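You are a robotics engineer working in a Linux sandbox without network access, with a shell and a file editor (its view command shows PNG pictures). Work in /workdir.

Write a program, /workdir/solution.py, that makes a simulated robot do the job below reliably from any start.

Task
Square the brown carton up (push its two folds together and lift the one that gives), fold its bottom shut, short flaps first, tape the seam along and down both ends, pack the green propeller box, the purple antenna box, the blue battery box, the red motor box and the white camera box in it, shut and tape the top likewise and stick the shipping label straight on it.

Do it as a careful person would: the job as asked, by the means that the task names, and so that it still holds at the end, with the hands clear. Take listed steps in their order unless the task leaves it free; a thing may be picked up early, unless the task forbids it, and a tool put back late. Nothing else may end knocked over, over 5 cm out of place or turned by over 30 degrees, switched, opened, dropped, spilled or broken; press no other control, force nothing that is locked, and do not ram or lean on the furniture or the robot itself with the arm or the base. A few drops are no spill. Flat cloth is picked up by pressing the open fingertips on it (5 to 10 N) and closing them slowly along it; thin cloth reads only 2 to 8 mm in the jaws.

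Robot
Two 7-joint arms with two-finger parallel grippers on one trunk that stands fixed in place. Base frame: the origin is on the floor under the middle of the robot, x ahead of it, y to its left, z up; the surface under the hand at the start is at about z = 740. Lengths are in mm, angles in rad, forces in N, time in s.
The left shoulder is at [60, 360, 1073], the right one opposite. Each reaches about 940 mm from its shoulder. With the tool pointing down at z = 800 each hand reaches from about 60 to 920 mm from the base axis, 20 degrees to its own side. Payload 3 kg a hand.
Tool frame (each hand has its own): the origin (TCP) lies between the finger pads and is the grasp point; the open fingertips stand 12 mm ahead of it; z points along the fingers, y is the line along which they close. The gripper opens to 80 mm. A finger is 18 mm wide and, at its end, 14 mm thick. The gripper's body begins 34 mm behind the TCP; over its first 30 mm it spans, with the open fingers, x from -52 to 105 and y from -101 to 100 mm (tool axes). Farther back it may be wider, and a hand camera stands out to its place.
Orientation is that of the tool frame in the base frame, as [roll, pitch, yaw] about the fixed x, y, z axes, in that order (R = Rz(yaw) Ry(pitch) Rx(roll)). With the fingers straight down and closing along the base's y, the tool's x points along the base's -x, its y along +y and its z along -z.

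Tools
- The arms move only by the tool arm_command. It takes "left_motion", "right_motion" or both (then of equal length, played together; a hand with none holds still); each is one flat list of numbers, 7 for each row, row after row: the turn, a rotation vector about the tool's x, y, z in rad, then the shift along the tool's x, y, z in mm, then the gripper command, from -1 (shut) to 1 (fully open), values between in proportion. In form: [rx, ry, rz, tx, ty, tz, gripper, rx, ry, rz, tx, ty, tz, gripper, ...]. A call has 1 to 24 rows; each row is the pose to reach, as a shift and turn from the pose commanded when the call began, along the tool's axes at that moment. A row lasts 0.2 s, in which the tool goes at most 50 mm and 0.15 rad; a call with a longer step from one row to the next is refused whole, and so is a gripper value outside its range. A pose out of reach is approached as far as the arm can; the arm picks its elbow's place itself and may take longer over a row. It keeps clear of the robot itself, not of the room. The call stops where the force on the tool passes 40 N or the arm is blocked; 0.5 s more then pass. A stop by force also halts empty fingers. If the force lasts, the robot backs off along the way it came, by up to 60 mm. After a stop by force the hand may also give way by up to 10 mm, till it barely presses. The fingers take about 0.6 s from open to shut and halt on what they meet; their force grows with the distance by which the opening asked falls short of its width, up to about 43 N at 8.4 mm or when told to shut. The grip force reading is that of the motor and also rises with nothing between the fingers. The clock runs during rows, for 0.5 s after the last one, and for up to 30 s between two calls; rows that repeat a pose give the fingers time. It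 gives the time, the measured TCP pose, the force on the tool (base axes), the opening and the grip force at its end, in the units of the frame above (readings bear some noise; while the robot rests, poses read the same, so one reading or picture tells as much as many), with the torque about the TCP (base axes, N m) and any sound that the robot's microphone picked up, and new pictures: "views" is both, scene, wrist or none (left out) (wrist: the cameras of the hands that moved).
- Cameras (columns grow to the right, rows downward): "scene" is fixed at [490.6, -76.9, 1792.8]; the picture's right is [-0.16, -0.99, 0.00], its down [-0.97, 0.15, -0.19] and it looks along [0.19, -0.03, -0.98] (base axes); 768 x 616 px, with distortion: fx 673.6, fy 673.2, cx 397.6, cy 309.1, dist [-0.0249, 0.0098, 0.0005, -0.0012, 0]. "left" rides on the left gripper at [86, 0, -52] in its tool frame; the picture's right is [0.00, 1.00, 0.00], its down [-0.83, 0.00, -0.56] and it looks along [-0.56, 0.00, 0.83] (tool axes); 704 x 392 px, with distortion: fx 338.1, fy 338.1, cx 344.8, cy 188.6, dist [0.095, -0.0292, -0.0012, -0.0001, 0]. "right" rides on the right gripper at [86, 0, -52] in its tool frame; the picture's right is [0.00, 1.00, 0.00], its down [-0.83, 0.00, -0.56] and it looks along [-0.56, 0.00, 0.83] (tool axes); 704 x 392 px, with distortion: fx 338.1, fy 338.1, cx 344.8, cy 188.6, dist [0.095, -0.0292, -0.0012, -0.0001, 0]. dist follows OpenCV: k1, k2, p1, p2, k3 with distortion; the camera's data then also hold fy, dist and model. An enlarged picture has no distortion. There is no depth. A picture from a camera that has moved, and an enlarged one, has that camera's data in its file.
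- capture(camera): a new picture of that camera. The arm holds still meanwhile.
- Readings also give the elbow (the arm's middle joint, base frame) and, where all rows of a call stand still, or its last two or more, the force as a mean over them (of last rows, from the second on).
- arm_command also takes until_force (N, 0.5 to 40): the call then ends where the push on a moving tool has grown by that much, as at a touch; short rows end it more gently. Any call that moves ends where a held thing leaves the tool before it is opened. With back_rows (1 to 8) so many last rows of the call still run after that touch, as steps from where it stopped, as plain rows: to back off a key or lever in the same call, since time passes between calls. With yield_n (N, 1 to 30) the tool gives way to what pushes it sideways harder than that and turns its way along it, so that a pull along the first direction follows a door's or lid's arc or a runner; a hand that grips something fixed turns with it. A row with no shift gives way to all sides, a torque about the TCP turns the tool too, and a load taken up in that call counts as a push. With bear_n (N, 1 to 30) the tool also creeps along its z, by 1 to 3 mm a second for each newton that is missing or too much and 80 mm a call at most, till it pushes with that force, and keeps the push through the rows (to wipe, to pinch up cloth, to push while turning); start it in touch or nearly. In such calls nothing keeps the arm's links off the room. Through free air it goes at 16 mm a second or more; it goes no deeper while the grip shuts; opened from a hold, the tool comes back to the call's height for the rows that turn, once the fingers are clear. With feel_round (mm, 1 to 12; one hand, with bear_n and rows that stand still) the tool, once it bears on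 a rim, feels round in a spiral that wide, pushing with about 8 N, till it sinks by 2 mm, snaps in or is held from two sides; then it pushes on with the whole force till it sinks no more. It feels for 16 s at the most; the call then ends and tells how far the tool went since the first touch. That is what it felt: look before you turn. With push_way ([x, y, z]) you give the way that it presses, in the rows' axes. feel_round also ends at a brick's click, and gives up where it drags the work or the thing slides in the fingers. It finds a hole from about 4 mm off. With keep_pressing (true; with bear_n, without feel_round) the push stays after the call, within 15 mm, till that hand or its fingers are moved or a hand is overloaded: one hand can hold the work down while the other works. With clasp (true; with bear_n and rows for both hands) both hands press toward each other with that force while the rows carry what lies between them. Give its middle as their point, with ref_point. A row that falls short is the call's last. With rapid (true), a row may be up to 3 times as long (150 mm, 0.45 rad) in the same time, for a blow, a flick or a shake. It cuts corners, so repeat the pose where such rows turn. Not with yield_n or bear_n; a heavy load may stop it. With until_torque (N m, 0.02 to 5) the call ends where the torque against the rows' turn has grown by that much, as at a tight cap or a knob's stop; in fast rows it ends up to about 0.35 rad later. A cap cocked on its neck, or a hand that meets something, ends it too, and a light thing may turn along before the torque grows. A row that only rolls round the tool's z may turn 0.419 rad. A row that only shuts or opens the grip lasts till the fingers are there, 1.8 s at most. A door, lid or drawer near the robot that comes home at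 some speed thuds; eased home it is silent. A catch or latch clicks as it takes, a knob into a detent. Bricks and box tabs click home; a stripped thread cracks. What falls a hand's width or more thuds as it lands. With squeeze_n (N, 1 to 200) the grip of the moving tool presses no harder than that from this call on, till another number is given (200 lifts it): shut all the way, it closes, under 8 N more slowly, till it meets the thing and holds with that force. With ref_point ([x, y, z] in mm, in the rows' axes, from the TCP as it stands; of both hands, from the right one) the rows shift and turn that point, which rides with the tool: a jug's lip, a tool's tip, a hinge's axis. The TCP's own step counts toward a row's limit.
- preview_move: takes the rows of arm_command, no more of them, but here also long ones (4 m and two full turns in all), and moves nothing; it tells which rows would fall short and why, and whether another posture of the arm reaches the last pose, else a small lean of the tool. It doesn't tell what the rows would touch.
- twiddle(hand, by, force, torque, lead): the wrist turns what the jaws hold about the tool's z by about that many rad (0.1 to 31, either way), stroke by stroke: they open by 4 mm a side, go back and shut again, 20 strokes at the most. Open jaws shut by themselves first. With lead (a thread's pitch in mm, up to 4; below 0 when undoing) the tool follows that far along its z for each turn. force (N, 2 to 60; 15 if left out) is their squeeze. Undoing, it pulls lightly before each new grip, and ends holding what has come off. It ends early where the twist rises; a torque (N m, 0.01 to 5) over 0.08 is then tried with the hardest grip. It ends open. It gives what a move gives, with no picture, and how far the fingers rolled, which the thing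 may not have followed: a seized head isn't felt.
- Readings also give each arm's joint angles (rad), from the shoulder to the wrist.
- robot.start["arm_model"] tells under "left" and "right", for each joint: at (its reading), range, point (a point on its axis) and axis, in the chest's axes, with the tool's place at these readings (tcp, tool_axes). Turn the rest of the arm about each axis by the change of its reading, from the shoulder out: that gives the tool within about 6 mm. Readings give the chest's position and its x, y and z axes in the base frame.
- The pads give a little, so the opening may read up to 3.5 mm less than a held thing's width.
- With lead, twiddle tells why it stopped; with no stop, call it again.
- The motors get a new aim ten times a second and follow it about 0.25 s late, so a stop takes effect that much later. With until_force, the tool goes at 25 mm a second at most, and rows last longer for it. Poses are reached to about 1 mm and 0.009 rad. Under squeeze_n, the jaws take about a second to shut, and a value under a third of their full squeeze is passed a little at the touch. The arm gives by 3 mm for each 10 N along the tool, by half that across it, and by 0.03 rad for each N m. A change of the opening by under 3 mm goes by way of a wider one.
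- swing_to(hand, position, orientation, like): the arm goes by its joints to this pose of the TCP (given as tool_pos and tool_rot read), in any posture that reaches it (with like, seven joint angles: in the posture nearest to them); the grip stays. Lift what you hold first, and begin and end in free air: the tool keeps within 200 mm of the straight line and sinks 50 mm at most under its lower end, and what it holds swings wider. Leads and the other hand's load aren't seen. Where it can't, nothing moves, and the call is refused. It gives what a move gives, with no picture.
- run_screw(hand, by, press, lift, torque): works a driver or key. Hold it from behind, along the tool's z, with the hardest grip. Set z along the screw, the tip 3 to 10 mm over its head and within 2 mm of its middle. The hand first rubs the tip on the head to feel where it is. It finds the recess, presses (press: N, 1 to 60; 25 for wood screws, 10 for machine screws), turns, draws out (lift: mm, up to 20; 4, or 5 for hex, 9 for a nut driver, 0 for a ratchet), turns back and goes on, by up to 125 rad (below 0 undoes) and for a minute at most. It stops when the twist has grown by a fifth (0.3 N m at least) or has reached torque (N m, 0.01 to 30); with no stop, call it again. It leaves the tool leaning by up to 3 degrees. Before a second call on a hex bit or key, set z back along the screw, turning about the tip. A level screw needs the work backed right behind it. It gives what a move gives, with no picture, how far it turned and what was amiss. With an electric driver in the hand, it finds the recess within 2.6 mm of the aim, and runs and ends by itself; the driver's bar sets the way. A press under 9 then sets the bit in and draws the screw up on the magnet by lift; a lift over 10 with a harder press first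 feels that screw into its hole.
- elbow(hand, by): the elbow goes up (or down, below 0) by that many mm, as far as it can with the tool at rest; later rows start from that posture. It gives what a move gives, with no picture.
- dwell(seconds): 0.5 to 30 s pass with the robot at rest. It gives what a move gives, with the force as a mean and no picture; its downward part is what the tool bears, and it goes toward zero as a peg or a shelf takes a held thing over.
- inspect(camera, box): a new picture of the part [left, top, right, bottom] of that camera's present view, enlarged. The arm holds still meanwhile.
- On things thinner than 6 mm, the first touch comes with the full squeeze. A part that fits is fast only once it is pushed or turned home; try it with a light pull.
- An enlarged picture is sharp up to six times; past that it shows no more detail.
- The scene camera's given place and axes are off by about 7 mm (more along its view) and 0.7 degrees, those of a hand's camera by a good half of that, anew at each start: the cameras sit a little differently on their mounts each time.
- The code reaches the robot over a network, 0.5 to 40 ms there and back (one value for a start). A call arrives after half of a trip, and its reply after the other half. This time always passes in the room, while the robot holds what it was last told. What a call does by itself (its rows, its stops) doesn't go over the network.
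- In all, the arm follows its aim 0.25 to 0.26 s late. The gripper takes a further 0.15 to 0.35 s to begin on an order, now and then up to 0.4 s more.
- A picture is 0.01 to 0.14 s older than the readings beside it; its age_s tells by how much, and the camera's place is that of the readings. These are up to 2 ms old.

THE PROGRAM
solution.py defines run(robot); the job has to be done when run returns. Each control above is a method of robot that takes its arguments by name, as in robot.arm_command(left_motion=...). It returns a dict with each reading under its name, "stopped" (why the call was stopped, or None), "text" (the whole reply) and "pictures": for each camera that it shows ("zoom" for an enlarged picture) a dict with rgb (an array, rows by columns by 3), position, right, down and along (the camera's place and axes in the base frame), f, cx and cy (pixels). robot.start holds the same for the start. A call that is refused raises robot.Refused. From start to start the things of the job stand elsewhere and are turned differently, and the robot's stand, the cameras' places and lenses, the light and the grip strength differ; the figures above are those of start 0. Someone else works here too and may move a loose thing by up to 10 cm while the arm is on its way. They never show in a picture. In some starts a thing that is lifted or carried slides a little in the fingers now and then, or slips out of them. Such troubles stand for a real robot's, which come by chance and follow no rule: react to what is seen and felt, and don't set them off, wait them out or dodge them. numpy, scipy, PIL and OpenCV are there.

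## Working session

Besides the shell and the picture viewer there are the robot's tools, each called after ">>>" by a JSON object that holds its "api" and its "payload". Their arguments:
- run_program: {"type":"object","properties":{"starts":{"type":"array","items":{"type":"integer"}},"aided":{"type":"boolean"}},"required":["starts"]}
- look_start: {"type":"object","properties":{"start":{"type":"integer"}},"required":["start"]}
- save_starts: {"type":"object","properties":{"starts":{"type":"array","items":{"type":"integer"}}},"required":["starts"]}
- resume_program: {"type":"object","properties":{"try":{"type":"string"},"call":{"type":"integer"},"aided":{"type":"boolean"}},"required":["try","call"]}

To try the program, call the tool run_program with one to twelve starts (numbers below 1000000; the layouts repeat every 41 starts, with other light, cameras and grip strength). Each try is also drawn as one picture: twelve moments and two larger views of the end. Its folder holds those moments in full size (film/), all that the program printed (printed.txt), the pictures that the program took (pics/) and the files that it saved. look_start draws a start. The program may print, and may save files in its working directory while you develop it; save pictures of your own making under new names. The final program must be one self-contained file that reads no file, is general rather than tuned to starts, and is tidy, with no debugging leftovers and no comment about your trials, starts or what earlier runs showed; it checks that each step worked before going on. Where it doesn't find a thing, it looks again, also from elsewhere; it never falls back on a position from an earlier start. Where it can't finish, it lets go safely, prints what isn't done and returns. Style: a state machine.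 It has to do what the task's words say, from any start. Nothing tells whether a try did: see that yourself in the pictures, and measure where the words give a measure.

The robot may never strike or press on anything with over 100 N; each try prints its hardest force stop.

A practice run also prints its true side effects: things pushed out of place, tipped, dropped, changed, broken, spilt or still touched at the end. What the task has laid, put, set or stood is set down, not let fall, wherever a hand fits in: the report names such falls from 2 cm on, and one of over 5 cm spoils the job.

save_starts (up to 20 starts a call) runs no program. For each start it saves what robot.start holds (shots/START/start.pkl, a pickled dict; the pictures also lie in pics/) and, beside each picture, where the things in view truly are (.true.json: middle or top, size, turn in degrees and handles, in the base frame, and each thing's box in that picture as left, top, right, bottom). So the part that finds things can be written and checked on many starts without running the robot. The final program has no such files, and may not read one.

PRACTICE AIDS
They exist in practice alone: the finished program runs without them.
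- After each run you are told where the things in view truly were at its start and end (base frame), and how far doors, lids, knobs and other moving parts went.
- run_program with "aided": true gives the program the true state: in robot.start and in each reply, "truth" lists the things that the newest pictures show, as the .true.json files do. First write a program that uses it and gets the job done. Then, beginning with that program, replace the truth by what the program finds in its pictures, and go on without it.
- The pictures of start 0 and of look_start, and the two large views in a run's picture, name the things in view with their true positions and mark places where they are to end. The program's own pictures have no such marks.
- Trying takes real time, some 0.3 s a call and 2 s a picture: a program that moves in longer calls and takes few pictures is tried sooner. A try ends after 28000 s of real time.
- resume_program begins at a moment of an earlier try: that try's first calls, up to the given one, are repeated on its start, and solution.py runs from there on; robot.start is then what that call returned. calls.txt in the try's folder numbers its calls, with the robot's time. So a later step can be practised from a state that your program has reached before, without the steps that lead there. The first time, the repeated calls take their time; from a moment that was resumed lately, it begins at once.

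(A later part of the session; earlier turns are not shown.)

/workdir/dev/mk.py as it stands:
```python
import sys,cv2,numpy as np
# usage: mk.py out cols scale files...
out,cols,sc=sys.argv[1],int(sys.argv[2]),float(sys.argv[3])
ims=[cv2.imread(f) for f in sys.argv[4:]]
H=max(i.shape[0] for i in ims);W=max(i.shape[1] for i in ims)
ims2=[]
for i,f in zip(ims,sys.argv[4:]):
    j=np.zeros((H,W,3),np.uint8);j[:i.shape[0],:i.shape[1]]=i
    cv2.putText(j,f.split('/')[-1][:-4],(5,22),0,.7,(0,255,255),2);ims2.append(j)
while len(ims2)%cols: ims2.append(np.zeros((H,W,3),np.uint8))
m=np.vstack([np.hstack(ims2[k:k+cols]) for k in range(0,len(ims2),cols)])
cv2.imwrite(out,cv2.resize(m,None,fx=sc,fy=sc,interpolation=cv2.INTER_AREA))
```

>>> {"api": "run_program", "payload": {"starts": [240,213,230,243,208,238,218,220,226,245,212,223]}}

```text
start 240: the program ran to its end; ended at 896 s after 504 calls; force stops 0; side effects: green propeller box was let fall 2 cm into its place; picture: runs/081_start240/film.png
truly, at the start (base frame, mm): green propeller box middle [670.0, 161.0, 752.0], turned -130.0 degrees; brown carton inside top [643.0, -74.0, 818.0], turned 172.0 degrees; purple antenna box middle [518.0, 269.0, 753.0], turned 62.0 degrees; blue battery box middle [559.0, 82.0, 756.0], turned 40.0 degrees; red motor box middle [633.0, 261.0, 757.0], turned -13.0 degrees; white camera box middle [442.0, 144.0, 756.0], turned 78.0 degrees; shipping label middle [796.0, 166.0, 815.0], turned -61.0 degrees; brown carton back top flap middle [475.0, -184.0, 751.0], turned to 0.0 degrees (shut 90.0, open 0.0); brown carton back wall middle [488.0, -97.0, 751.0], turned to 178.0 degrees (shut 90.0, open 0.0); folded orange t-shirt middle [635.0, 453.0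, 792.0], turned -90.0 degrees; brown carton front top flap middle [623.0, -206.0, 742.0], turned to 0.0 degrees (shut 90.0, open 0.0); folded orange t-shirt middle [635.0, 448.0, 771.0], turned -89.0 degrees; brown carton left top flap middle [654.0, -207.0, 748.0], turned to 0.0 degrees (shut 90.0, open 0.0); brown carton left wall middle [666.0, -123.0, 748.0], turned to 2.0 degrees (shut 90.0, open 0.0); brown carton back bottom flap middle [501.0, -9.0, 751.0], turned to 0.0 degrees (shut 90.0, open 0.0); brown carton front bottom flap middle [649.0, -30.0, 742.0], turned to 0.0 degrees (shut 90.0, open 0.0)
truly, at the end (base frame, mm): brown carton middle [505.0, -121.0, 792.0], turned 22.0 degrees; shipping label middle [522.0, -154.0, 845.0], turned -68.0 degrees; folded orange t-shirt middle [635.0, 453.0, 792.0], turned -90.0 degrees; folded orange t-shirt middle [635.0, 448.0, 771.0], turned -89.0 degrees; folded orange t-shirt middle [635.0, 454.0, 750.0], turned -91.0 degrees; red tape gun middle [580.0, -419.0, 769.0], turned -2.0 degrees; brown carton back top flap middle [555.0, -225.0, 843.0], turned to 89.7 degrees (shut 90.0, open 0.0)
truly, parts that move: brown carton back top flap turns from 90 (shut) to 0 (open) degrees: 0 at the start, -87 to 90.1 on the way, 89.7 at the end; brown carton back wall turns from 90 (shut) to 0 (open) degrees: 178 at the start, 76.9 to 178 on the way, 92.6 at the end; brown carton front top flap turns from 90 (shut) to 0 (open) degrees: 0 at the start, -88.5 to 90.1 on the way, 90 at the end; brown carton left top flap turns from 90 (shut) to 0 (open) degrees: 0 at the start, 0 to 89.8 on the way, 89.7 at the end; brown carton left wall turns from 90 (shut) to 0 (open) degrees: 2 at the start, 2 to 103.1 on the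 way, 87.4 at the end; brown carton back bottom flap turns from 90 (shut) to 0 (open) degrees: 0 at the start, -0.1 to 90.4 on the way, 90 at the end; brown carton front bottom flap turns from 90 (shut) to 0 (open) degrees: 0 at the start, 0 to 90.4 on the way, 90 at the end; brown carton right bottom flap turns from 90 (shut) to 0 (open) degrees: -0 at the start, -0 to 172 on the way, 89.7 at the end
The job is done.
end t 896 calls 504

start 213: the program ran to its end; ended at 877 s after 485 calls; force stops 0; side effects: none; picture: runs/081_start213/film.png
truly, at the start (base frame, mm): brown carton middle [539.0, -196.0, 742.0], turned -179.0 degrees; green propeller box middle [651.0, -9.0, 752.0], turned 68.0 degrees; brown carton inside top [539.0, -151.0, 818.0], turned -179.0 degrees; purple antenna box middle [594.0, 162.0, 753.0], turned 94.0 degrees; blue battery box middle [531.0, 5.0, 756.0], turned -15.0 degrees; red motor box middle [428.0, -15.0, 757.0], turned 173.0 degrees; white camera box middle [484.0, 111.0, 756.0], turned -163.0 degrees; shipping label middle [767.0, 87.0, 815.0], turned -95.0 degrees; brown carton back wall middle [389.0, -197.0, 751.0], turned to 178.0 degrees (shut 90.0, open 0.0); brown carton left wall middle [569.0, -195.0, 748.0], turned to 2.0 degrees (shut 90.0, open 0.0); brown carton back top flap middle [390.0, -286.0, 751.0], turned to 0.0 degrees (shut 90.0, open 0.0); brown carton front top flap middle [540.0, -285.0, 742.0], turned to 0.0 degrees (shut 90.0, open 0.0); brown carton left top flap middle [570.0, -280.0, 748.0], turned to 0.0 degrees (shut 90.0, open 0.0); brown carton back bottom flap middle [388.0, -109.0, 751.0], turned to 0.0 degrees (shut 90.0, open 0.0); brown carton front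 bottom flap middle [538.0, -107.0, 742.0], turned to 0.0 degrees (shut 90.0, open 0.0); brown carton left bottom flap middle [568.0, -110.0, 748.0], turned to 0.0 degrees (shut 90.0, open 0.0)
truly, at the end (base frame, mm): brown carton middle [474.0, -159.0, 792.0], turned 30.0 degrees; shipping label middle [496.0, -191.0, 845.0], turned -60.0 degrees; folded orange t-shirt middle [635.0, 353.0, 792.0], turned -90.0 degrees; folded orange t-shirt middle [635.0, 348.0, 771.0], turned -89.0 degrees; folded orange t-shirt middle [635.0, 354.0, 750.0], turned -91.0 degrees; brown carton back top flap middle [538.0, -256.0, 843.0], turned to 89.7 degrees (shut 90.0, open 0.0); brown carton left top flap middle [455.0, -257.0, 839.0], turned to 89.7 degrees (shut 90.0, open 0.0); brown carton back wall middle [557.0, -289.0, 792.0], turned to 92.6 degrees (shut 90.0, open 0.0); brown carton left wall middle [423.0, -277.0, 792.0], turned to 87.4 degrees (shut 90.0, open 0.0)
truly, parts that move: brown carton back wall turns from 90 (shut) to 0 (open) degrees: 178 at the start, 75.7 to 178 on the way, 92.6 at the end; brown carton left wall turns from 90 (shut) to 0 (open) degrees: 2 at the start, 2 to 104.3 on the way, 87.4 at the end; brown carton back top flap turns from 90 (shut) to 0 (open) degrees: 0 at the start, -86.5 to 90.4 on the way, 89.7 at the end; brown carton front top flap turns from 90 (shut) to 0 (open) degrees: 0 at the start, -89.6 to 90.1 on the way, 90 at the end; brown carton left top flap turns from 90 (shut) to 0 (open) degrees: 0 at the start, 0 to 91.9 on the way, 89.7 at the end; brown carton back bottom flap turns from 90 (shut) to 0 (open) degrees: 0 at the start, 0 to 90.4 on the way, 90 at the end; brown carton front bottom flap turns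 from 90 (shut) to 0 (open) degrees: 0 at the start, 0 to 90.4 on the way, 90 at the end; brown carton left bottom flap turns from 90 (shut) to 0 (open) degrees: 0 at the start, 0 to 172 on the way, 89.7 at the end
The job is done.
end t 877 calls 484

start 230: the program ran to its end; ended at 882 s after 482 calls; force stops 0; side effects: green propeller box was let fall 2 cm into its place; picture: runs/081_start230/film.png
truly, at the start (base frame, mm): brown carton middle [521.0, -53.0, 742.0], turned 160.0 degrees; green propeller box middle [531.0, 246.0, 752.0], turned 179.0 degrees; brown carton inside top [536.0, -11.0, 818.0], turned 160.0 degrees; purple antenna box middle [724.0, 223.0, 753.0], turned 169.0 degrees; blue battery box middle [739.0, 62.0, 756.0], turned -18.0 degrees; red motor box middle [649.0, 125.0, 757.0], turned 49.0 degrees; white camera box middle [465.0, 178.0, 756.0], turned -42.0 degrees; shipping label middle [845.0, 167.0, 815.0], turned -100.0 degrees; folded orange t-shirt middle [685.0, 453.0, 792.0], turned -90.0 degrees; red tape gun middle [620.0, -342.0, 769.0], turned 1.0 degrees; folded orange t-shirt middle [685.0, 448.0, 771.0], turned -89.0 degrees; folded orange t-shirt middle [685.0, 454.0, 750.0], turned -91.0 degrees; brown carton left top flap middle [521.0, -143.0, 748.0], turned to 0.0 degrees (shut 90.0, open 0.0); brown carton left wall middle [550.0, -63.0, 748.0], turned to 2.0 degrees (shut 90.0, open 0.0); brown carton front top flap middle [491.0, -137.0, 742.0], turned to 0.0 degrees (shut 90.0, open 0.0); carton leaflet middle [937.0, -210.0, 873.0], turned -85.0 degrees
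truly, at the end (base frame, mm): brown carton middle [500.0, -26.0, 792.0], turned 33.0 degrees; shipping label middle [523.0, -54.0, 845.0], turned -57.0 degrees; folded orange t-shirt middle [685.0, 453.0, 792.0], turned -90.0 degrees; folded orange t-shirt middle [685.0, 448.0, 771.0], turned -89.0 degrees; folded orange t-shirt middle [685.0, 454.0, 750.0], turned -91.0 degrees; red tape gun middle [625.0, -341.0, 769.0], turned 0.0 degrees
truly, parts that move: brown carton left top flap turns from 90 (shut) to 0 (open) degrees: 0 at the start, 0 to 91 on the way, 89.7 at the end; brown carton left wall turns from 90 (shut) to 0 (open) degrees: 2 at the start, 2 to 105.4 on the way, 87.4 at the end; brown carton front top flap turns from 90 (shut) to 0 (open) degrees: 0 at the start, -88.2 to 90.1 on the way, 90.1 at the end; brown carton left bottom flap turns from 90 (shut) to 0 (open) degrees: 0 at the start, 0 to 172 on the way, 89.7 at the end; brown carton front bottom flap turns from 90 (shut) to 0 (open) degrees: 0 at the start, 0 to 90.4 on the way, 90 at the end; brown carton back bottom flap turns from 90 (shut) to 0 (open) degrees: 0 at the start, -0.2 to 90.4 on the way, 90 at the end; brown carton right bottom flap turns from 90 (shut) to 0 (open) degrees: -0 at the start, -0 to 172 on the way, 89.7 at the end; brown carton back wall turns from 90 (shut) to 0 (open) degrees: 178 at the start, 74.6 to 178 on the way, 92.6 at the end
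The job is done.
end t 882 calls 480

start 243: the program ran to its end; ended at 949 s after 535 calls; force stops 0; side effects: green propeller box was let fall 2 cm into its place; purple antenna box was let fall 2 cm into its place; picture: runs/081_start243/film.png
truly, at the start (base frame, mm): brown carton middle [609.0, -143.0, 742.0], turned -90.0 degrees; green propeller box middle [622.0, 130.0, 752.0], turned -49.0 degrees; brown carton inside top [564.0, -143.0, 818.0], turned -90.0 degrees; purple antenna box middle [627.0, 233.0, 753.0], turned 91.0 degrees; blue battery box middle [534.0, 25.0, 756.0], turned 152.0 degrees; red motor box middle [364.0, 48.0, 757.0], turned -165.0 degrees; white camera box middle [454.0, 173.0, 756.0], turned -90.0 degrees; shipping label middle [764.0, 176.0, 815.0], turned -75.0 degrees; brown carton back bottom flap middle [520.0, -293.0, 751.0], turned to 0.0 degrees (shut 90.0, open 0.0); brown carton front bottom flap middle [520.0, -143.0, 742.0], turned to 0.0 degrees (shut 90.0, open 0.0); brown carton back wall middle [609.0, -293.0, 751.0], turned to 178.0 degrees (shut 90.0, open 0.0); brown carton left bottom flap middle [524.0, -113.0, 748.0], turned to 0.0 degrees (shut 90.0, open 0.0); brown carton left wall middle [609.0, -113.0, 748.0], turned to 2.0 degrees (shut 90.0, open 0.0); brown carton back top flap middle [697.0, -293.0, 751.0], turned to 0.0 degrees (shut 90.0, open 0.0); brown carton front top flap middle [697.0, -143.0, 742.0], turned to 0.0 degrees (shut 90.0, open 0.0); folded orange t-shirt middle [635.0, 403.0, 792.0], turned -90.0 degrees
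truly, at the end (base frame, mm): brown carton middle [498.0, -111.0, 792.0], turned 26.0 degrees; shipping label middle [517.0, -146.0, 845.0], turned -64.0 degrees; folded orange t-shirt middle [635.0, 403.0, 792.0], turned -90.0 degrees; folded orange t-shirt middle [635.0, 398.0, 771.0], turned -89.0 degrees; red tape gun middle [646.0, -477.0, 769.0], turned -1.0 degrees; folded orange t-shirt middle [635.0, 403.0, 750.0], turned -91.0 degrees
truly, parts that move: brown carton back bottom flap turns from 90 (shut) to 0 (open) degrees: 0 at the start, 0 to 90.4 on the way, 90 at the end; brown carton front bottom flap turns from 90 (shut) to 0 (open) degrees: 0 at the start, 0 to 90.4 on the way, 90 at the end; brown carton back wall turns from 90 (shut) to 0 (open) degrees: 178 at the start, 74.7 to 178 on the way, 92.6 at the end; brown carton left bottom flap turns from 90 (shut) to 0 (open) degrees: 0 at the start, 0 to 172 on the way, 89.7 at the end; brown carton left wall turns from 90 (shut) to 0 (open) degrees: 2 at the start, 2 to 105.3 on the way, 87.4 at the end; brown carton back top flap turns from 90 (shut) to 0 (open) degrees: 0 at the start, -88.3 to 90.4 on the way, 89.7 at the end; brown carton front top flap turns from 90 (shut) to 0 (open) degrees: 0 at the start, -88.6 to 90.1 on the way, 90 at the end; brown carton left top flap turns from 90 (shut) to 0 (open) degrees: 0 at the start, 0 to 91.2 on the way, 89.7 at the end
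The job is done.
end t 949 calls 533

start 208: the program ran to its end; ended at 965 s after 537 calls; force stops 0; side effects: green propeller box was let fall 2 cm into its place; purple antenna box was let fall 2 cm into its place; picture: runs/081_start208/film.png
truly, at the start (base frame, mm): green propeller box middle [689.0, -13.0, 752.0], turned -123.0 degrees; brown carton inside top [541.0, -166.0, 818.0], turned -163.0 degrees; purple antenna box middle [620.0, 94.0, 753.0], turned -81.0 degrees; blue battery box middle [452.0, -12.0, 756.0], turned 142.0 degrees; red motor box middle [441.0, 89.0, 757.0], turned 71.0 degrees; white camera box middle [520.0, 91.0, 756.0], turned 57.0 degrees; shipping label middle [804.0, 6.0, 815.0], turned -77.0 degrees; brown carton left top flap middle [608.0, -281.0, 748.0], turned to 0.0 degrees (shut 90.0, open 0.0); brown carton front top flap middle [580.0, -293.0, 742.0], turned to 0.0 degrees (shut 90.0, open 0.0); folded orange t-shirt middle [635.0, 303.0, 792.0], turned -90.0 degrees; brown carton left wall middle [583.0, -199.0, 748.0], turned to 2.0 degrees (shut 90.0, open 0.0); folded orange t-shirt middle [635.0, 298.0, 771.0], turned -89.0 degrees; red tape gun middle [581.0, -494.0, 769.0], turned -2.0 degrees; brown carton back top flap middle [437.0, -337.0, 751.0], turned to 0.0 degrees (shut 90.0, open 0.0); folded orange t-shirt middle [635.0, 304.0, 750.0], turned -91.0 degrees; brown carton back wall middle [411.0, -252.0, 751.0], turned to 178.0 degrees (shut 90.0, open 0.0)
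truly, at the end (base frame, mm): brown carton middle [500.0, -145.0, 792.0], turned 29.0 degrees; shipping label middle [522.0, -177.0, 845.0], turned -61.0 degrees; red tape gun middle [585.0, -494.0, 769.0], turned -3.0 degrees; folded orange t-shirt middle [635.0, 303.0, 792.0], turned -90.0 degrees; folded orange t-shirt middle [635.0, 298.0, 771.0], turned -89.0 degrees; folded orange t-shirt middle [635.0, 304.0, 750.0], turned -91.0 degrees; brown carton left top flap middle [479.0, -242.0, 839.0], turned to 89.7 degrees (shut 90.0, open 0.0); brown carton back top flap middle [562.0, -242.0, 843.0], turned to 89.7 degrees (shut 90.0, open 0.0); brown carton back wall middle [580.0, -276.0, 792.0], turned to 92.6 degrees (shut 90.0, open 0.0)
truly, parts that move: brown carton left top flap turns from 90 (shut) to 0 (open) degrees: 0 at the start, 0 to 90.1 on the way, 89.7 at the end; brown carton front top flap turns from 90 (shut) to 0 (open) degrees: 0 at the start, -87.7 to 90.1 on the way, 90.1 at the end; brown carton left wall turns from 90 (shut) to 0 (open) degrees: 2 at the start, 2 to 101.8 on the way, 87.4 at the end; brown carton back top flap turns from 90 (shut) to 0 (open) degrees: 0 at the start, -87.9 to 90.3 on the way, 89.7 at the end; brown carton back wall turns from 90 (shut) to 0 (open) degrees: 178 at the start, 78.2 to 178 on the way, 92.6 at the end; brown carton right top flap turns from 90 (shut) to 0 (open) degrees: -0 at the start, -0 to 90.3 on the way, 89.7 at the end; brown carton left bottom flap turns from 90 (shut) to 0 (open) degrees: 0 at the start, 0 to 172 on the way, 89.7 at the end; brown carton front bottom flap turns from 90 (shut) to 0 (open) degrees: 0 at the start, 0 to 90.4 on the way, 90 at the end
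The job is done.
end t 965 calls 537

start 238: the program ran to its end; ended at 1006 s after 569 calls; force stops 0; side effects: none; picture: runs/081_start238/film.png
truly, at the start (base frame, mm): green propeller box middle [635.0, 177.0, 752.0], turned 89.0 degrees; brown carton inside top [586.0, -193.0, 818.0], turned -158.0 degrees; purple antenna box middle [480.0, 182.0, 753.0], turned 94.0 degrees; blue battery box middle [591.0, 31.0, 756.0], turned -100.0 degrees; red motor box middle [473.0, 22.0, 757.0], turned -66.0 degrees; white camera box middle [453.0, 107.0, 756.0], turned 144.0 degrees; shipping label middle [773.0, 105.0, 815.0], turned -105.0 degrees; brown carton back wall middle [463.0, -290.0, 751.0], turned to 178.0 degrees (shut 90.0, open 0.0); brown carton back top flap middle [496.0, -372.0, 751.0], turned to 0.0 degrees (shut 90.0, open 0.0); brown carton left wall middle [630.0, -223.0, 748.0], turned to 2.0 degrees (shut 90.0, open 0.0); brown carton front top flap middle [635.0, -317.0, 742.0], turned to 0.0 degrees (shut 90.0, open 0.0); brown carton left top flap middle [662.0, -302.0, 748.0], turned to 0.0 degrees (shut 90.0, open 0.0); brown carton back bottom flap middle [430.0, -207.0, 751.0], turned to 0.0 degrees (shut 90.0, open 0.0); brown carton front bottom flap middle [569.0, -152.0, 742.0], turned to 0.0 degrees (shut 90.0, open 0.0); brown carton left bottom flap middle [599.0, -144.0, 748.0], turned to 0.0 degrees (shut 90.0, open 0.0); folded orange t-shirt middle [635.0, 353.0, 792.0], turned -90.0 degrees
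truly, at the end (base frame, mm): brown carton middle [482.0, -160.0, 792.0], turned 28.0 degrees; shipping label middle [499.0, -190.0, 845.0], turned -61.0 degrees; folded orange t-shirt middle [635.0, 353.0, 792.0], turned -90.0 degrees; folded orange t-shirt middle [635.0, 348.0, 771.0], turned -89.0 degrees; folded orange t-shirt middle [635.0, 354.0, 750.0], turned -91.0 degrees; brown carton back top flap middle [543.0, -258.0, 843.0], turned to 89.7 degrees (shut 90.0, open 0.0); brown carton left top flap middle [460.0, -257.0, 839.0], turned to 89.7 degrees (shut 90.0, open 0.0); brown carton back wall middle [561.0, -292.0, 792.0], turned to 92.6 degrees (shut 90.0, open 0.0); brown carton left wall middle [427.0, -277.0, 792.0], turned to 87.4 degrees (shut 90.0, open 0.0)
truly, parts that move: brown carton back wall turns from 90 (shut) to 0 (open) degrees: 178 at the start, 76.1 to 178 on the way, 92.6 at the end; brown carton back top flap turns from 90 (shut) to 0 (open) degrees: 0 at the start, -87.3 to 90.3 on the way, 89.7 at the end; brown carton left wall turns from 90 (shut) to 0 (open) degrees: 2 at the start, 2 to 103.9 on the way, 87.4 at the end; brown carton front top flap turns from 90 (shut) to 0 (open) degrees: 0 at the start, -86.4 to 90.2 on the way, 90.1 at the end; brown carton left top flap turns from 90 (shut) to 0 (open) degrees: 0 at the start, 0 to 90.3 on the way, 89.7 at the end; brown carton back bottom flap turns from 90 (shut) to 0 (open) degrees: 0 at the start, -0.3 to 90.4 on the way, 90 at the end; brown carton front bottom flap turns from 90 (shut) to 0 (open) degrees: 0 at the start, 0 to 90.4 on the way, 90 at the end; brown carton left bottom flap turns from 90 (shut) to 0 (open) degrees: 0 at the start, 0 to 172 on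 the way, 89.7 at the end
The job is done.
end t 1006 calls 569

start 218: the program ran to its end; ended at 864 s after 467 calls; force stops 0; side effects: purple antenna box was let fall 2 cm into its place; picture: runs/081_start218/film.png
truly, at the start (base frame, mm): brown carton middle [712.0, -145.0, 742.0], turned -67.0 degrees; green propeller box middle [745.0, 116.0, 752.0], turned -95.0 degrees; brown carton inside top [671.0, -162.0, 818.0], turned -67.0 degrees; purple antenna box middle [771.0, 205.0, 753.0], turned 68.0 degrees; blue battery box middle [780.0, 41.0, 756.0], turned -103.0 degrees; red motor box middle [603.0, 17.0, 757.0], turned 117.0 degrees; white camera box middle [598.0, 192.0, 756.0], turned 72.0 degrees; shipping label middle [915.0, 173.0, 815.0], turned -82.0 degrees; brown carton back bottom flap middle [688.0, -318.0, 751.0], turned to 0.0 degrees (shut 90.0, open 0.0); brown carton front bottom flap middle [630.0, -180.0, 742.0], turned to 0.0 degrees (shut 90.0, open 0.0); brown carton left bottom flap middle [622.0, -150.0, 748.0], turned to 0.0 degrees (shut 90.0, open 0.0); brown carton back wall middle [770.0, -283.0, 751.0], turned to 178.0 degrees (shut 90.0, open 0.0); brown carton left wall middle [700.0, -117.0, 748.0], turned to 2.0 degrees (shut 90.0, open 0.0); folded orange t-shirt middle [785.0, 403.0, 792.0], turned -90.0 degrees; folded orange t-shirt middle [785.0, 398.0, 771.0], turned -89.0 degrees; red tape gun middle [752.0, -459.0, 769.0], turned -8.0 degrees
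truly, at the end (base frame, mm): brown carton middle [507.0, -81.0, 792.0], turned 29.0 degrees; shipping label middle [534.0, -115.0, 845.0], turned -61.0 degrees; folded orange t-shirt middle [785.0, 403.0, 792.0], turned -90.0 degrees; folded orange t-shirt middle [785.0, 398.0, 771.0], turned -89.0 degrees
truly, parts that move: brown carton back bottom flap turns from 90 (shut) to 0 (open) degrees: 0 at the start, -0.1 to 90.4 on the way, 90 at the end; brown carton front bottom flap turns from 90 (shut) to 0 (open) degrees: 0 at the start, 0 to 90.4 on the way, 90 at the end; brown carton left bottom flap turns from 90 (shut) to 0 (open) degrees: 0 at the start, 0 to 172 on the way, 89.7 at the end; brown carton back wall turns from 90 (shut) to 0 (open) degrees: 178 at the start, 78.9 to 178 on the way, 92.6 at the end; brown carton left wall turns from 90 (shut) to 0 (open) degrees: 2 at the start, 2 to 101.1 on the way, 87.4 at the end; brown carton right bottom flap turns from 90 (shut) to 0 (open) degrees: -0 at the start, -0 to 172 on the way, 89.7 at the end; brown carton left top flap turns from 90 (shut) to 0 (open) degrees: 0 at the start, 0 to 90.8 on the way, 89.8 at the end; brown carton front top flap turns from 90 (shut) to 0 (open) degrees: 0 at the start, -89.2 to 90.2 on the way, 90.1 at the end
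The job is done.
end t 864 calls 467

start 220: the program ran to its end; ended at 1059 s after 592 calls; force stops 0; side effects: green propeller box was let fall 2 cm into its place; picture: runs/081_start220/film.png
truly, at the start (base frame, mm): brown carton middle [660.0, -204.0, 742.0], turned -95.0 degrees; green propeller box middle [698.0, 24.0, 752.0], turned -84.0 degrees; brown carton inside top [616.0, -199.0, 818.0], turned -95.0 degrees; purple antenna box middle [628.0, 113.0, 753.0], turned 33.0 degrees; blue battery box middle [593.0, 12.0, 756.0], turned 12.0 degrees; red motor box middle [501.0, -22.0, 757.0], turned -168.0 degrees; white camera box middle [483.0, 103.0, 756.0], turned -155.0 degrees; shipping label middle [796.0, -2.0, 815.0], turned -89.0 degrees; brown carton front bottom flap middle [572.0, -195.0, 742.0], turned to 0.0 degrees (shut 90.0, open 0.0); brown carton back bottom flap middle [558.0, -344.0, 751.0], turned to 0.0 degrees (shut 90.0, open 0.0); brown carton left bottom flap middle [579.0, -166.0, 748.0], turned to 0.0 degrees (shut 90.0, open 0.0); folded orange t-shirt middle [685.0, 303.0, 792.0], turned -90.0 degrees; folded orange t-shirt middle [685.0, 298.0, 771.0], turned -89.0 degrees; brown carton back wall middle [646.0, -353.0, 751.0], turned to 178.0 degrees (shut 90.0, open 0.0); brown carton left wall middle [663.0, -174.0, 748.0], turned to 2.0 degrees (shut 90.0, open 0.0); folded orange t-shirt middle [685.0, 303.0, 750.0], turned -91.0 degrees
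truly, at the end (base frame, mm): brown carton middle [506.0, -104.0, 792.0], turned 30.0 degrees; shipping label middle [530.0, -138.0, 845.0], turned -61.0 degrees; red tape gun middle [673.0, -554.0, 769.0], turned 7.0 degrees; folded orange t-shirt middle [685.0, 303.0, 792.0], turned -90.0 degrees; folded orange t-shirt middle [685.0, 298.0, 771.0], turned -89.0 degrees; folded orange t-shirt middle [685.0, 303.0, 750.0], turned -91.0 degrees
truly, parts that move: brown carton front bottom flap turns from 90 (shut) to 0 (open) degrees: 0 at the start, 0 to 90.4 on the way, 90 at the end; brown carton back bottom flap turns from 90 (shut) to 0 (open) degrees: 0 at the start, -0.2 to 90.4 on the way, 90 at the end; brown carton left bottom flap turns from 90 (shut) to 0 (open) degrees: 0 at the start, 0 to 172 on the way, 89.7 at the end; brown carton back wall turns from 90 (shut) to 0 (open) degrees: 178 at the start, 78.2 to 178 on the way, 92.5 at the end; brown carton left wall turns from 90 (shut) to 0 (open) degrees: 2 at the start, 2 to 101.8 on the way, 87.5 at the end; brown carton right bottom flap turns from 90 (shut) to 0 (open) degrees: -0 at the start, -0 to 172 on the way, 89.7 at the end; brown carton right wall turns from 90 (shut) to 0 (open) degrees: 2 at the start, 2 to 101.8 on the way, 87.5 at the end; brown carton back top flap turns from 90 (shut) to 0 (open) degrees: 0 at the start, -87.9 to 90.3 on the way, 89.7 at the end
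clear: stopped in row 3 (left hand): the held thing left the tool; the commanded pose is now the measured one
pack: stopped in row 3 (left hand): the held thing left the tool; the commanded pose is now the measured one
The job is done.
end t 1059 calls 592

start 226: the program ran to its end; ended at 1110 s after 621 calls; force stops 0; side effects: green propeller box was let fall 2 cm into its place; purple antenna box was let fall 2 cm into its place; picture: runs/081_start226/film.png
truly, at the start (base frame, mm): brown carton middle [638.0, -160.0, 742.0], turned -90.0 degrees; green propeller box middle [617.0, 77.0, 752.0], turned 122.0 degrees; brown carton inside top [593.0, -160.0, 818.0], turned -90.0 degrees; purple antenna box middle [625.0, 169.0, 753.0], turned 80.0 degrees; blue battery box middle [382.0, 27.0, 756.0], turned -137.0 degrees; red motor box middle [518.0, 18.0, 757.0], turned -85.0 degrees; white camera box middle [620.0, -10.0, 756.0], turned -17.0 degrees; shipping label middle [775.0, 52.0, 815.0], turned -67.0 degrees; brown carton back bottom flap middle [550.0, -310.0, 751.0], turned to 0.0 degrees (shut 90.0, open 0.0); brown carton back wall middle [639.0, -310.0, 751.0], turned to 178.0 degrees (shut 90.0, open 0.0); red tape gun middle [625.0, -505.0, 769.0], turned 19.0 degrees; folded orange t-shirt middle [635.0, 353.0, 792.0], turned -90.0 degrees; folded orange t-shirt middle [635.0, 348.0, 771.0], turned -89.0 degrees; brown carton back top flap middle [728.0, -309.0, 751.0], turned to 0.0 degrees (shut 90.0, open 0.0); brown carton front bottom flap middle [549.0, -160.0, 742.0], turned to 0.0 degrees (shut 90.0, open 0.0); folded orange t-shirt middle [635.0, 354.0, 750.0], turned -91.0 degrees
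truly, at the end (base frame, mm): brown carton middle [529.0, -113.0, 792.0], turned 24.0 degrees; shipping label middle [550.0, -145.0, 845.0], turned -66.0 degrees; folded orange t-shirt middle [635.0, 353.0, 792.0], turned -90.0 degrees; red tape gun middle [620.0, -501.0, 769.0], turned 19.0 degrees; folded orange t-shirt middle [635.0, 348.0, 771.0], turned -89.0 degrees; folded orange t-shirt middle [635.0, 354.0, 750.0], turned -91.0 degrees
truly, parts that move: brown carton back bottom flap turns from 90 (shut) to 0 (open) degrees: 0 at the start, -0.2 to 90.4 on the way, 90 at the end; brown carton back wall turns from 90 (shut) to 0 (open) degrees: 178 at the start, 78.2 to 178 on the way, 92.6 at the end; brown carton back top flap turns from 90 (shut) to 0 (open) degrees: 0 at the start, -86.6 to 90.3 on the way, 89.7 at the end; brown carton front bottom flap turns from 90 (shut) to 0 (open) degrees: 0 at the start, 0 to 90.4 on the way, 90 at the end; brown carton right bottom flap turns from 90 (shut) to 0 (open) degrees: -0 at the start, -0 to 172 on the way, 89.7 at the end; brown carton right wall turns from 90 (shut) to 0 (open) degrees: 2 at the start, 2 to 101.8 on the way, 87.4 at the end; brown carton left bottom flap turns from 90 (shut) to 0 (open) degrees: 0 at the start, 0 to 172 on the way, 89.7 at the end; brown carton left wall turns from 90 (shut) to 0 (open) degrees: 2 at the start, 2 to 101.8 on the way, 87.4 at the end
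clear: stopped in row 10 (left hand): the held thing left the tool; the commanded pose is now the measured one
take_gun: stopped in row 10 (right hand): the held thing left the tool; the commanded pose is now the measured one
put_gun: stopped in row 1 (right hand): the held thing left the tool; the commanded pose is now the measured one
The job is done.
end t 1110 calls 621

start 245: the program ran to its end; ended at 892 s after 495 calls; force stops 0; side effects: purple antenna box was let fall 2 cm into its place; picture: runs/081_start245/film.png
truly, at the start (base frame, mm): brown carton middle [679.0, -109.0, 742.0], turned 174.0 degrees; green propeller box middle [686.0, 253.0, 752.0], turned 168.0 degrees; brown carton inside top [683.0, -65.0, 818.0], turned 174.0 degrees; purple antenna box middle [579.0, 252.0, 753.0], turned 106.0 degrees; blue battery box middle [709.0, 75.0, 756.0], turned -126.0 degrees; red motor box middle [545.0, 155.0, 757.0], turned -42.0 degrees; white camera box middle [838.0, 43.0, 756.0], turned -60.0 degrees; shipping label middle [830.0, 211.0, 815.0], turned -96.0 degrees; brown carton back top flap middle [520.0, -182.0, 751.0], turned to 0.0 degrees (shut 90.0, open 0.0); brown carton back wall middle [530.0, -93.0, 751.0], turned to 178.0 degrees (shut 90.0, open 0.0); brown carton front top flap middle [669.0, -198.0, 742.0], turned to 0.0 degrees (shut 90.0, open 0.0); brown carton back bottom flap middle [539.0, -5.0, 751.0], turned to 0.0 degrees (shut 90.0, open 0.0); brown carton right bottom flap middle [509.0, -6.0, 744.0], turned to -0.0 degrees (shut 90.0, open 0.0); brown carton left top flap middle [700.0, -197.0, 748.0], turned to 0.0 degrees (shut 90.0, open 0.0); brown carton left wall middle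 [709.0, -112.0, 748.0], turned to 2.0 degrees (shut 90.0, open 0.0); brown carton front bottom flap middle [688.0, -21.0, 742.0], turned to 0.0 degrees (shut 90.0, open 0.0)
truly, at the end (base frame, mm): brown carton middle [497.0, -26.0, 792.0], turned 34.0 degrees; shipping label middle [522.0, -58.0, 845.0], turned -56.0 degrees; folded orange t-shirt middle [735.0, 453.0, 792.0], turned -90.0 degrees; folded orange t-shirt middle [735.0, 448.0, 771.0], turned -89.0 degrees; folded orange t-shirt middle [735.0, 454.0, 750.0], turned -91.0 degrees; red tape gun middle [706.0, -394.0, 769.0], turned -16.0 degrees
truly, parts that move: brown carton back top flap turns from 90 (shut) to 0 (open) degrees: 0 at the start, -86.3 to 90.4 on the way, 89.8 at the end; brown carton back wall turns from 90 (shut) to 0 (open) degrees: 178 at the start, 74.7 to 178 on the way, 92.6 at the end; brown carton front top flap turns from 90 (shut) to 0 (open) degrees: 0 at the start, -84.8 to 90.1 on the way, 90.1 at the end; brown carton back bottom flap turns from 90 (shut) to 0 (open) degrees: 0 at the start, -0.6 to 90.4 on the way, 90 at the end; brown carton right bottom flap turns from 90 (shut) to 0 (open) degrees: -0 at the start, -0 to 172 on the way, 89.7 at the end; brown carton left top flap turns from 90 (shut) to 0 (open) degrees: 0 at the start, 0 to 93.7 on the way, 89.8 at the end; brown carton left wall turns from 90 (shut) to 0 (open) degrees: 2 at the start, 2 to 105.3 on the way, 87.4 at the end; brown carton front bottom flap turns from 90 (shut) to 0 (open) degrees: 0 at the start, 0 to 90.4 on the way, 90 at the end
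The job is done.
end t 892 calls 495

start 212: the program ran to its end; ended at 909 s after 504 calls; force stops 0; side effects: green propeller box was let fall 2 cm into its place; picture: runs/081_start212/film.png
truly, at the start (base frame, mm): brown carton middle [640.0, -178.0, 742.0], turned -64.0 degrees; green propeller box middle [669.0, 95.0, 752.0], turned -103.0 degrees; brown carton inside top [600.0, -198.0, 818.0], turned -64.0 degrees; purple antenna box middle [592.0, 2.0, 753.0], turned -171.0 degrees; blue battery box middle [745.0, 2.0, 756.0], turned 24.0 degrees; red motor box middle [721.0, 167.0, 757.0], turned -92.0 degrees; white camera box middle [544.0, 145.0, 756.0], turned -69.0 degrees; shipping label middle [879.0, 62.0, 815.0], turned -87.0 degrees; brown carton back bottom flap middle [626.0, -352.0, 751.0], turned to 0.0 degrees (shut 90.0, open 0.0); brown carton back wall middle [706.0, -313.0, 751.0], turned to 178.0 degrees (shut 90.0, open 0.0); brown carton front bottom flap middle [560.0, -217.0, 742.0], turned to 0.0 degrees (shut 90.0, open 0.0); brown carton left bottom flap middle [551.0, -188.0, 748.0], turned to 0.0 degrees (shut 90.0, open 0.0); brown carton left wall middle [627.0, -151.0, 748.0], turned to 2.0 degrees (shut 90.0, open 0.0); brown carton back top flap middle [786.0, -274.0, 751.0], turned to 0.0 degrees (shut 90.0, open 0.0); brown carton front top flap middle [720.0, -139.0, 742.0], turned to 0.0 degrees (shut 90.0, open 0.0); folded orange t-shirt middle [735.0, 353.0, 792.0], turned -90.0 degrees
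truly, at the end (base frame, mm): brown carton middle [514.0, -81.0, 792.0], turned 29.0 degrees; shipping label middle [539.0, -111.0, 845.0], turned -61.0 degrees; folded orange t-shirt middle [735.0, 353.0, 792.0], turned -90.0 degrees; folded orange t-shirt middle [735.0, 348.0, 771.0], turned -89.0 degrees
truly, parts that move: brown carton back bottom flap turns from 90 (shut) to 0 (open) degrees: 0 at the start, 0 to 90.4 on the way, 90 at the end; brown carton back wall turns from 90 (shut) to 0 (open) degrees: 178 at the start, 74.8 to 178 on the way, 92.6 at the end; brown carton front bottom flap turns from 90 (shut) to 0 (open) degrees: 0 at the start, 0 to 90.4 on the way, 90 at the end; brown carton left bottom flap turns from 90 (shut) to 0 (open) degrees: 0 at the start, 0 to 172 on the way, 89.7 at the end; brown carton left wall turns from 90 (shut) to 0 (open) degrees: 2 at the start, 2 to 105.2 on the way, 87.4 at the end; brown carton back top flap turns from 90 (shut) to 0 (open) degrees: 0 at the start, -87.4 to 90.4 on the way, 89.7 at the end; brown carton front top flap turns from 90 (shut) to 0 (open) degrees: 0 at the start, -87 to 90.1 on the way, 90 at the end; brown carton right bottom flap turns from 90 (shut) to 0 (open) degrees: -0 at the start, -0 to 172 on the way, 89.7 at the end
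pack: something is in the way of the fingers
The job is done.
end t 909 calls 503

start 223: the program ran to its end; ended at 1057 s after 593 calls; force stops 0; side effects: none; picture: runs/081_start223/film.png
truly, at the start (base frame, mm): brown carton middle [680.0, -205.0, 742.0], turned -90.0 degrees; green propeller box middle [722.0, -2.0, 752.0], turned 2.0 degrees; brown carton inside top [635.0, -205.0, 818.0], turned -90.0 degrees; purple antenna box middle [620.0, 120.0, 753.0], turned -70.0 degrees; blue battery box middle [502.0, -38.0, 756.0], turned 15.0 degrees; red motor box middle [422.0, -38.0, 757.0], turned -71.0 degrees; white camera box middle [655.0, 7.0, 756.0], turned 68.0 degrees; shipping label middle [851.0, 7.0, 815.0], turned -74.0 degrees; brown carton back bottom flap middle [591.0, -355.0, 751.0], turned to 0.0 degrees (shut 90.0, open 0.0); brown carton front bottom flap middle [591.0, -205.0, 742.0], turned to 0.0 degrees (shut 90.0, open 0.0); brown carton left bottom flap middle [595.0, -175.0, 748.0], turned to 0.0 degrees (shut 90.0, open 0.0); brown carton back wall middle [680.0, -355.0, 751.0], turned to 178.0 degrees (shut 90.0, open 0.0); brown carton left wall middle [680.0, -175.0, 748.0], turned to 2.0 degrees (shut 90.0, open 0.0); folded orange t-shirt middle [685.0, 303.0, 792.0], turned -90.0 degrees; folded orange t-shirt middle [685.0, 298.0, 771.0], turned -89.0 degrees; brown carton back top flap middle [769.0, -355.0, 751.0], turned to 0.0 degrees (shut 90.0, open 0.0)
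truly, at the end (base frame, mm): brown carton middle [501.0, -69.0, 792.0], turned 30.0 degrees; shipping label middle [526.0, -101.0, 845.0], turned -59.0 degrees; red tape gun middle [643.0, -529.0, 769.0], turned 9.0 degrees; folded orange t-shirt middle [685.0, 303.0, 792.0], turned -90.0 degrees; folded orange t-shirt middle [685.0, 298.0, 771.0], turned -89.0 degrees; folded orange t-shirt middle [685.0, 303.0, 750.0], turned -91.0 degrees
truly, parts that move: brown carton back bottom flap turns from 90 (shut) to 0 (open) degrees: 0 at the start, -0.2 to 90.5 on the way, 90 at the end; brown carton front bottom flap turns from 90 (shut) to 0 (open) degrees: 0 at the start, 0 to 90.5 on the way, 90 at the end; brown carton left bottom flap turns from 90 (shut) to 0 (open) degrees: 0 at the start, 0 to 172 on the way, 89.7 at the end; brown carton back wall turns from 90 (shut) to 0 (open) degrees: 178 at the start, 77.6 to 178 on the way, 92.6 at the end; brown carton left wall turns from 90 (shut) to 0 (open) degrees: 2 at the start, 2 to 102.4 on the way, 87.4 at the end; brown carton back top flap turns from 90 (shut) to 0 (open) degrees: 0 at the start, -88.7 to 90.1 on the way, 89.7 at the end; brown carton right bottom flap turns from 90 (shut) to 0 (open) degrees: -0 at the start, -0 to 172 on the way, 89.8 at the end; brown carton left top flap turns from 90 (shut) to 0 (open) degrees: 0 at the start, 0 to 91.3 on the way, 89.8 at the end
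clear: the fingers shut to 0 mm instead of 28 mm
take_gun: stopped in row 11 (right hand): the held thing left the tool; the commanded pose is now the measured one
The job is done.
end t 1057 calls 593
```

View /workdir/runs/081_start226/film.png

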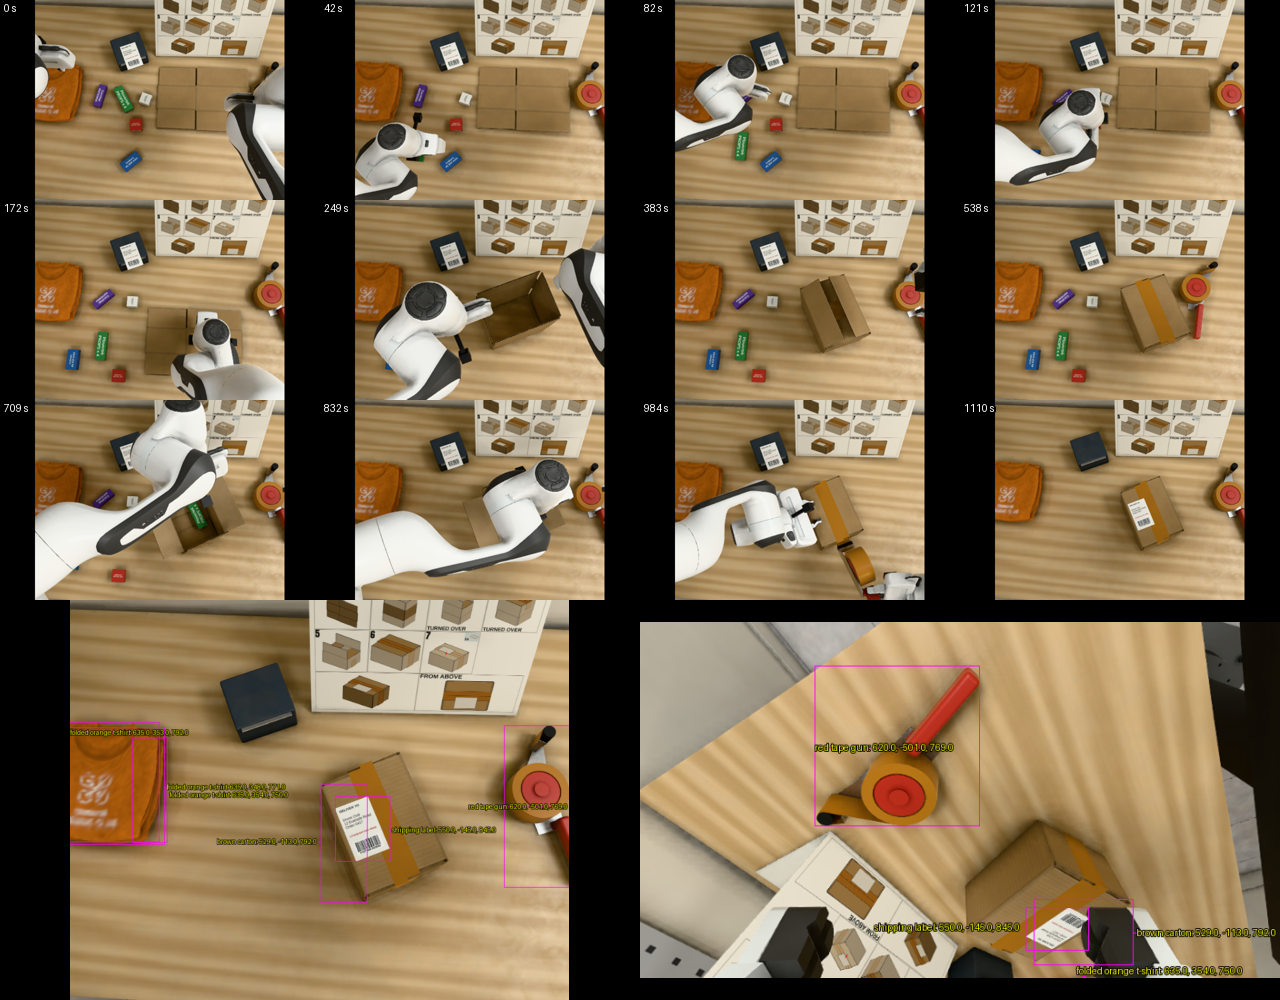

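```bash
cd /workdir; cp -r src /tmp/src_081; cp -r src dev/src_081; ls runs/081_start226 runs/081_start226/film; ls runs/081_start226/pics | tail -5; cat dev/pic.py; for d in runs/081*; do echo $d $(grep -c "STATE tape" $d/log.txt) $(grep "tape_contrast" $d/log.txt | awk '{print $2}' | sort -n | head -3 | tr '\n' ' ') $(grep -c SOUND $d/log.txt); done
```

```text
runs/081_start226:
calls.txt
film
film.png
log.txt
pics
printed.txt
solution.py
states.jsonl
truth.jsonl

runs/081_start226/film:
00_0s.png
01_42s.png
02_82s.png
03_121s.png
04_172s.png
05_249s.png
06_383s.png
07_538s.png
08_709s.png
09_832s.png
10_984s.png
11_1110s.png
656_right.png
672_left.json
672_left.png
673_right.json
673_right.png
"""pic.py out cols scale run:call ..."""
import sys,json,glob,os,subprocess
fs=[]
for a in sys.argv[4:]:
    if ':' in a: run,cs=a.split(':')
    else: cs=a
    d='/workdir/runs/'+run; calls=[json.loads(l)[0] for l in open(d+'/truth.jsonl')]
    files=sorted((f for f in glob.glob(d+'/pics/*.png') if not os.path.basename(f).startswith('000')),key=lambda f:int(os.path.basename(f).split('_')[0]))
    files=files[len(files)-len(calls):]
    fs.append(files[calls.index(int(cs))])
subprocess.run(['python','/workdir/dev/mk.py',*sys.argv[1:4],*fs])
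runs/081_start208 2 0.10 0.15 0.18 0
runs/081_start212 2 0.09 0.10 0.17 0
runs/081_start213 2 0.08 0.08 0.09 0
runs/081_start218 2 0.09 0.09 0.19 0
runs/081_start220 2 0.07 0.09 0.16 0
runs/081_start223 2 0.15 0.16 0.18 0
runs/081_start226 2 0.09 0.09 0.10 0
runs/081_start230 2 0.05 0.07 0.08 0
runs/081_start238 3 0.02 0.08 0.08 0
runs/081_start240 2 0.08 0.08 0.10 0
runs/081_start243 2 0.08 0.09 0.10 0
runs/081_start245 2 0.11 0.11 0.14 0
```

```bash
cd /workdir; python dev/mk.py /tmp/a.png 4 0.5 runs/081*/film/11_*; grep -n "STATE check_tape" -A32 runs/081_start238/log.txt | grep -v "  fit\|rec " | cut -c1-130 | awk '/tape_contrast/{printf "%s ",$3;next}{print}' | head -60
```

```text
311:STATE check_tape call 207 t 359
312-208 t361  check_tape:2354>pictures_from:1802>travel:1799>travel:1361>rise:1334 | L [464.4, -67.5, 1109.4] F[1.0, 0.2, 0.7] o50
313-209 t365 swing_to check_tape:2354>pictures_from:1802>travel:1799>travel:1364>swing:1389 | L [500.1, 480.4, 1160.2] F[0.8, 0.4,
314-210 t369  check_tape:2354>pictures_from:1802>travel:1799>travel:1366 | L [631.7, -66.3, 1066.1] F[0.8, 0.6, -0.6] o80.0 q[0.26
315-211 t369 capture check_tape:2354>pictures_from:1803>look:775>capture:768 left
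316-212 t369 capture check_tape:2354>pictures_from:1803>look:775>capture:768 right
318-   FIT inv [528.8, -217.8, 26.5] [90, 90, 90, 90] sk4 ev 0.58 cpu 0 
0.59 0.50 0.28 0.08 0.19 0.33 0.42 0.72 0.92 0.95 0.92 0.95 0.98 1.33 1.20 0.02 335-STATE fold_longs call 212 t 369
336-213 t370  fold_longs:2195>locate_carton:1836>pictures_from:1802>travel:1799>travel:1361>rise:1334 | L [631.4, -67.3, 1109.4] F
337-214 t372  fold_longs:2195>locate_carton:1836>pictures_from:1802>travel:1799>travel:1366 | L [528.9, -42.1, 1158.2] F[-0.4, 0.0
338-215 t372 capture fold_longs:2195>locate_carton:1836>pictures_from:1803>look:775>capture:768 left
339-216 t372 capture fold_longs:2195>locate_carton:1836>pictures_from:1803>look:775>capture:768 right
342-   FIT inv [529.8, -217.4, 26.1] [88, 88, 63, 76] sk4 ev 0.50 cpu 1 
343-217 t378  fold_longs:2218>close:2203>travel:1799>travel:1366 | L [535.7, -43.7, 1112.8] F[0.2, -0.6, 0.2] o5.5 q[0.31, -0.02, 
--
422:STATE check_tape call 286 t 501
423-287 t503  check_tape:2354>pictures_from:1802>travel:1799>travel:1361>rise:1334 | L [466.1, -70.5, 1110.7] F[-0.1, 0.3, -0.5] o
424-288 t508  check_tape:2354>pictures_from:1802>travel:1799>travel:1366 | L [605.3, -67.4, 1110.8] F[0.5, 0.3, 0.1] o80.3 q[0.0, 
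425-289 t510  check_tape:2354>pictures_from:1802>travel:1799>travel:1366 | L [631.9, -67.8, 1067.4] F[0.5, -0.2, -0.1] o80.3 q[0.0
426-290 t510 capture check_tape:2354>pictures_from:1803>look:775>capture:768 left
427-291 t510 capture check_tape:2354>pictures_from:1803>look:775>capture:768 right
429-   FIT inv [530.0, -217.9, 26.7] [90, 90, 90, 90] sk4 ev 0.52 cpu 0 
0.60 0.49 0.28 0.08 0.19 0.35 0.43 0.71 0.89 0.92 0.91 0.94 0.98 1.35 1.19 1.07 446-STATE flip call 291 t 510
447-292 t511  flip:2370>carry:1999>travel:1799>travel:1361>rise:1334 | L [632.6, -67.0, 1110.0] F[0.2, -1.6, -1.4] o80.3 q[0.09, 0
448-293 t514  flip:2370>carry:1999>travel:1799>travel:1366 | L [460.8, -81.9, 961.8] F[-0.2, -0.4, 0.5] o59.7 q[0.01, 0.29, 0.83, 
449-294 t515 elbow flip:2370>carry:1999>travel:1799>travel:1376 | R [598.4, -354.9, 961.9] F[-0.7, 0.3, 0.3] o59.8 q[-0.01, 0.52, 
450-295 t516  flip:2370>carry:2000>both:1990 | L [473.3, -107.9, 852.8] F[-0.7, 0.3, 1.3] o59.7 q[0.38, 0.53, 0.44, 2.08, 2.72, 0.
451-296 t517  flip:2370>carry:2001>both:1990 | L [480.4, -118.1, 850.0] F[0.3, 0.6, -0.6] o59.7 q[0.4, 0.56, 0.43, 2.02, 2.73, 0.3
452-297 t519  flip:2370>carry:2002>both:1990 | L [489.7, -135.1, 849.7] F[-3.7, 9.5, 2.3] o59.7 q[0.48, 0.6, 0.38, 1.95, 2.7, 0.34
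453-298 t524  flip:2370>carry:2006>both:1990 | L [528.0, -124.0, 923.5] F[-0.4, 10.0, -1.2] o60.4 q[-0.19, 0.78, 0.91, 2.01, 1.93,
454-299 t527  flip:2370>carry:2006>both:1990 | L [485.3, -132.5, 823.2] F[-5.5, 8.3, 2.4] o60.4 q[0.02, 0.84, 0.78, 2.01, 2.76, 0.
--
738:STATE check_tape call 516 t 913
739-517 t915  check_tape:2354>pictures_from:1802>travel:1799>travel:1361>rise:1334 | L [453.0, -79.0, 1040.0] F[0.6, 0.2, -0.6] o4
740-518 t919 swing_to check_tape:2354>pictures_from:1802>travel:1799>travel:1364>swing:1389 | L [500.0, 480.4, 1160.0] F[0.2, 0.1,
741-519 t924  check_tape:2354>pictures_from:1802>travel:1799>travel:1366 | L [619.0, -68.0, 992.9] F[-0.5, 0.1, -0.3] o79.7 q[0.26
742-520 t924 capture check_tape:2354>pictures_from:1803>look:775>capture:768 left
743-521 t924 capture check_tape:2354>pictures_from:1803>look:775>capture:768 right
745-   FIT upr [523.9, -225.7, 28.9] [90, 90, 90, 90] sk-2 ev 0.62 cpu 0 
0.49 0.34 0.11 0.17 0.27 0.97 1.04 1.17 0.90 0.90 0.92 0.92 0.95 1.28 1.24 1.09 762-STATE peel call 521 t 924
763-522 t924  peel:2429>rest:1896>travel:1799>travel:1361>rise:1334 | R [424.2, -383.1, 1040.3] F[0.7, 0.0, -0.8] o80.0 q[-0.03, -
764-523 t926  peel:2429>rest:1896>travel:1799>travel:1366 | R [501.4, -581.1, 1109.7] F[-0.3, 0.2, -0.1] o80.0 q[-0.23, -0.19, -0.
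765-524 t927  peel:2431>reach_for:1883>travel:1799>travel:1361>rise:1334 | L [619.4, -67.1, 1039.7] F[0.8, -0.5, -0.4] o79.7 q[0.2
766-525 t931  peel:2431>reach_for:1883>travel:1799>travel:1366 | L [690.6, 125.8, 902.0] F[-0.6, 0.5, 0.7] o33.9 q[0.19, 0.51, 0.1
767-526 t931 capture peel:2431>reach_for:1884>find:1877>look_for:1870>look:775>capture:768 left
768-     sure [775.7, 101.7, -15.2] e0.57 c0.98 s0.93
769-     sure [775.7, 101.7, -15.2] e0.57 c0.98 s0.93
770-   REC feeder True [775.7, 101.7, -15.2] err [999.0] cpu 0.1 true []
```

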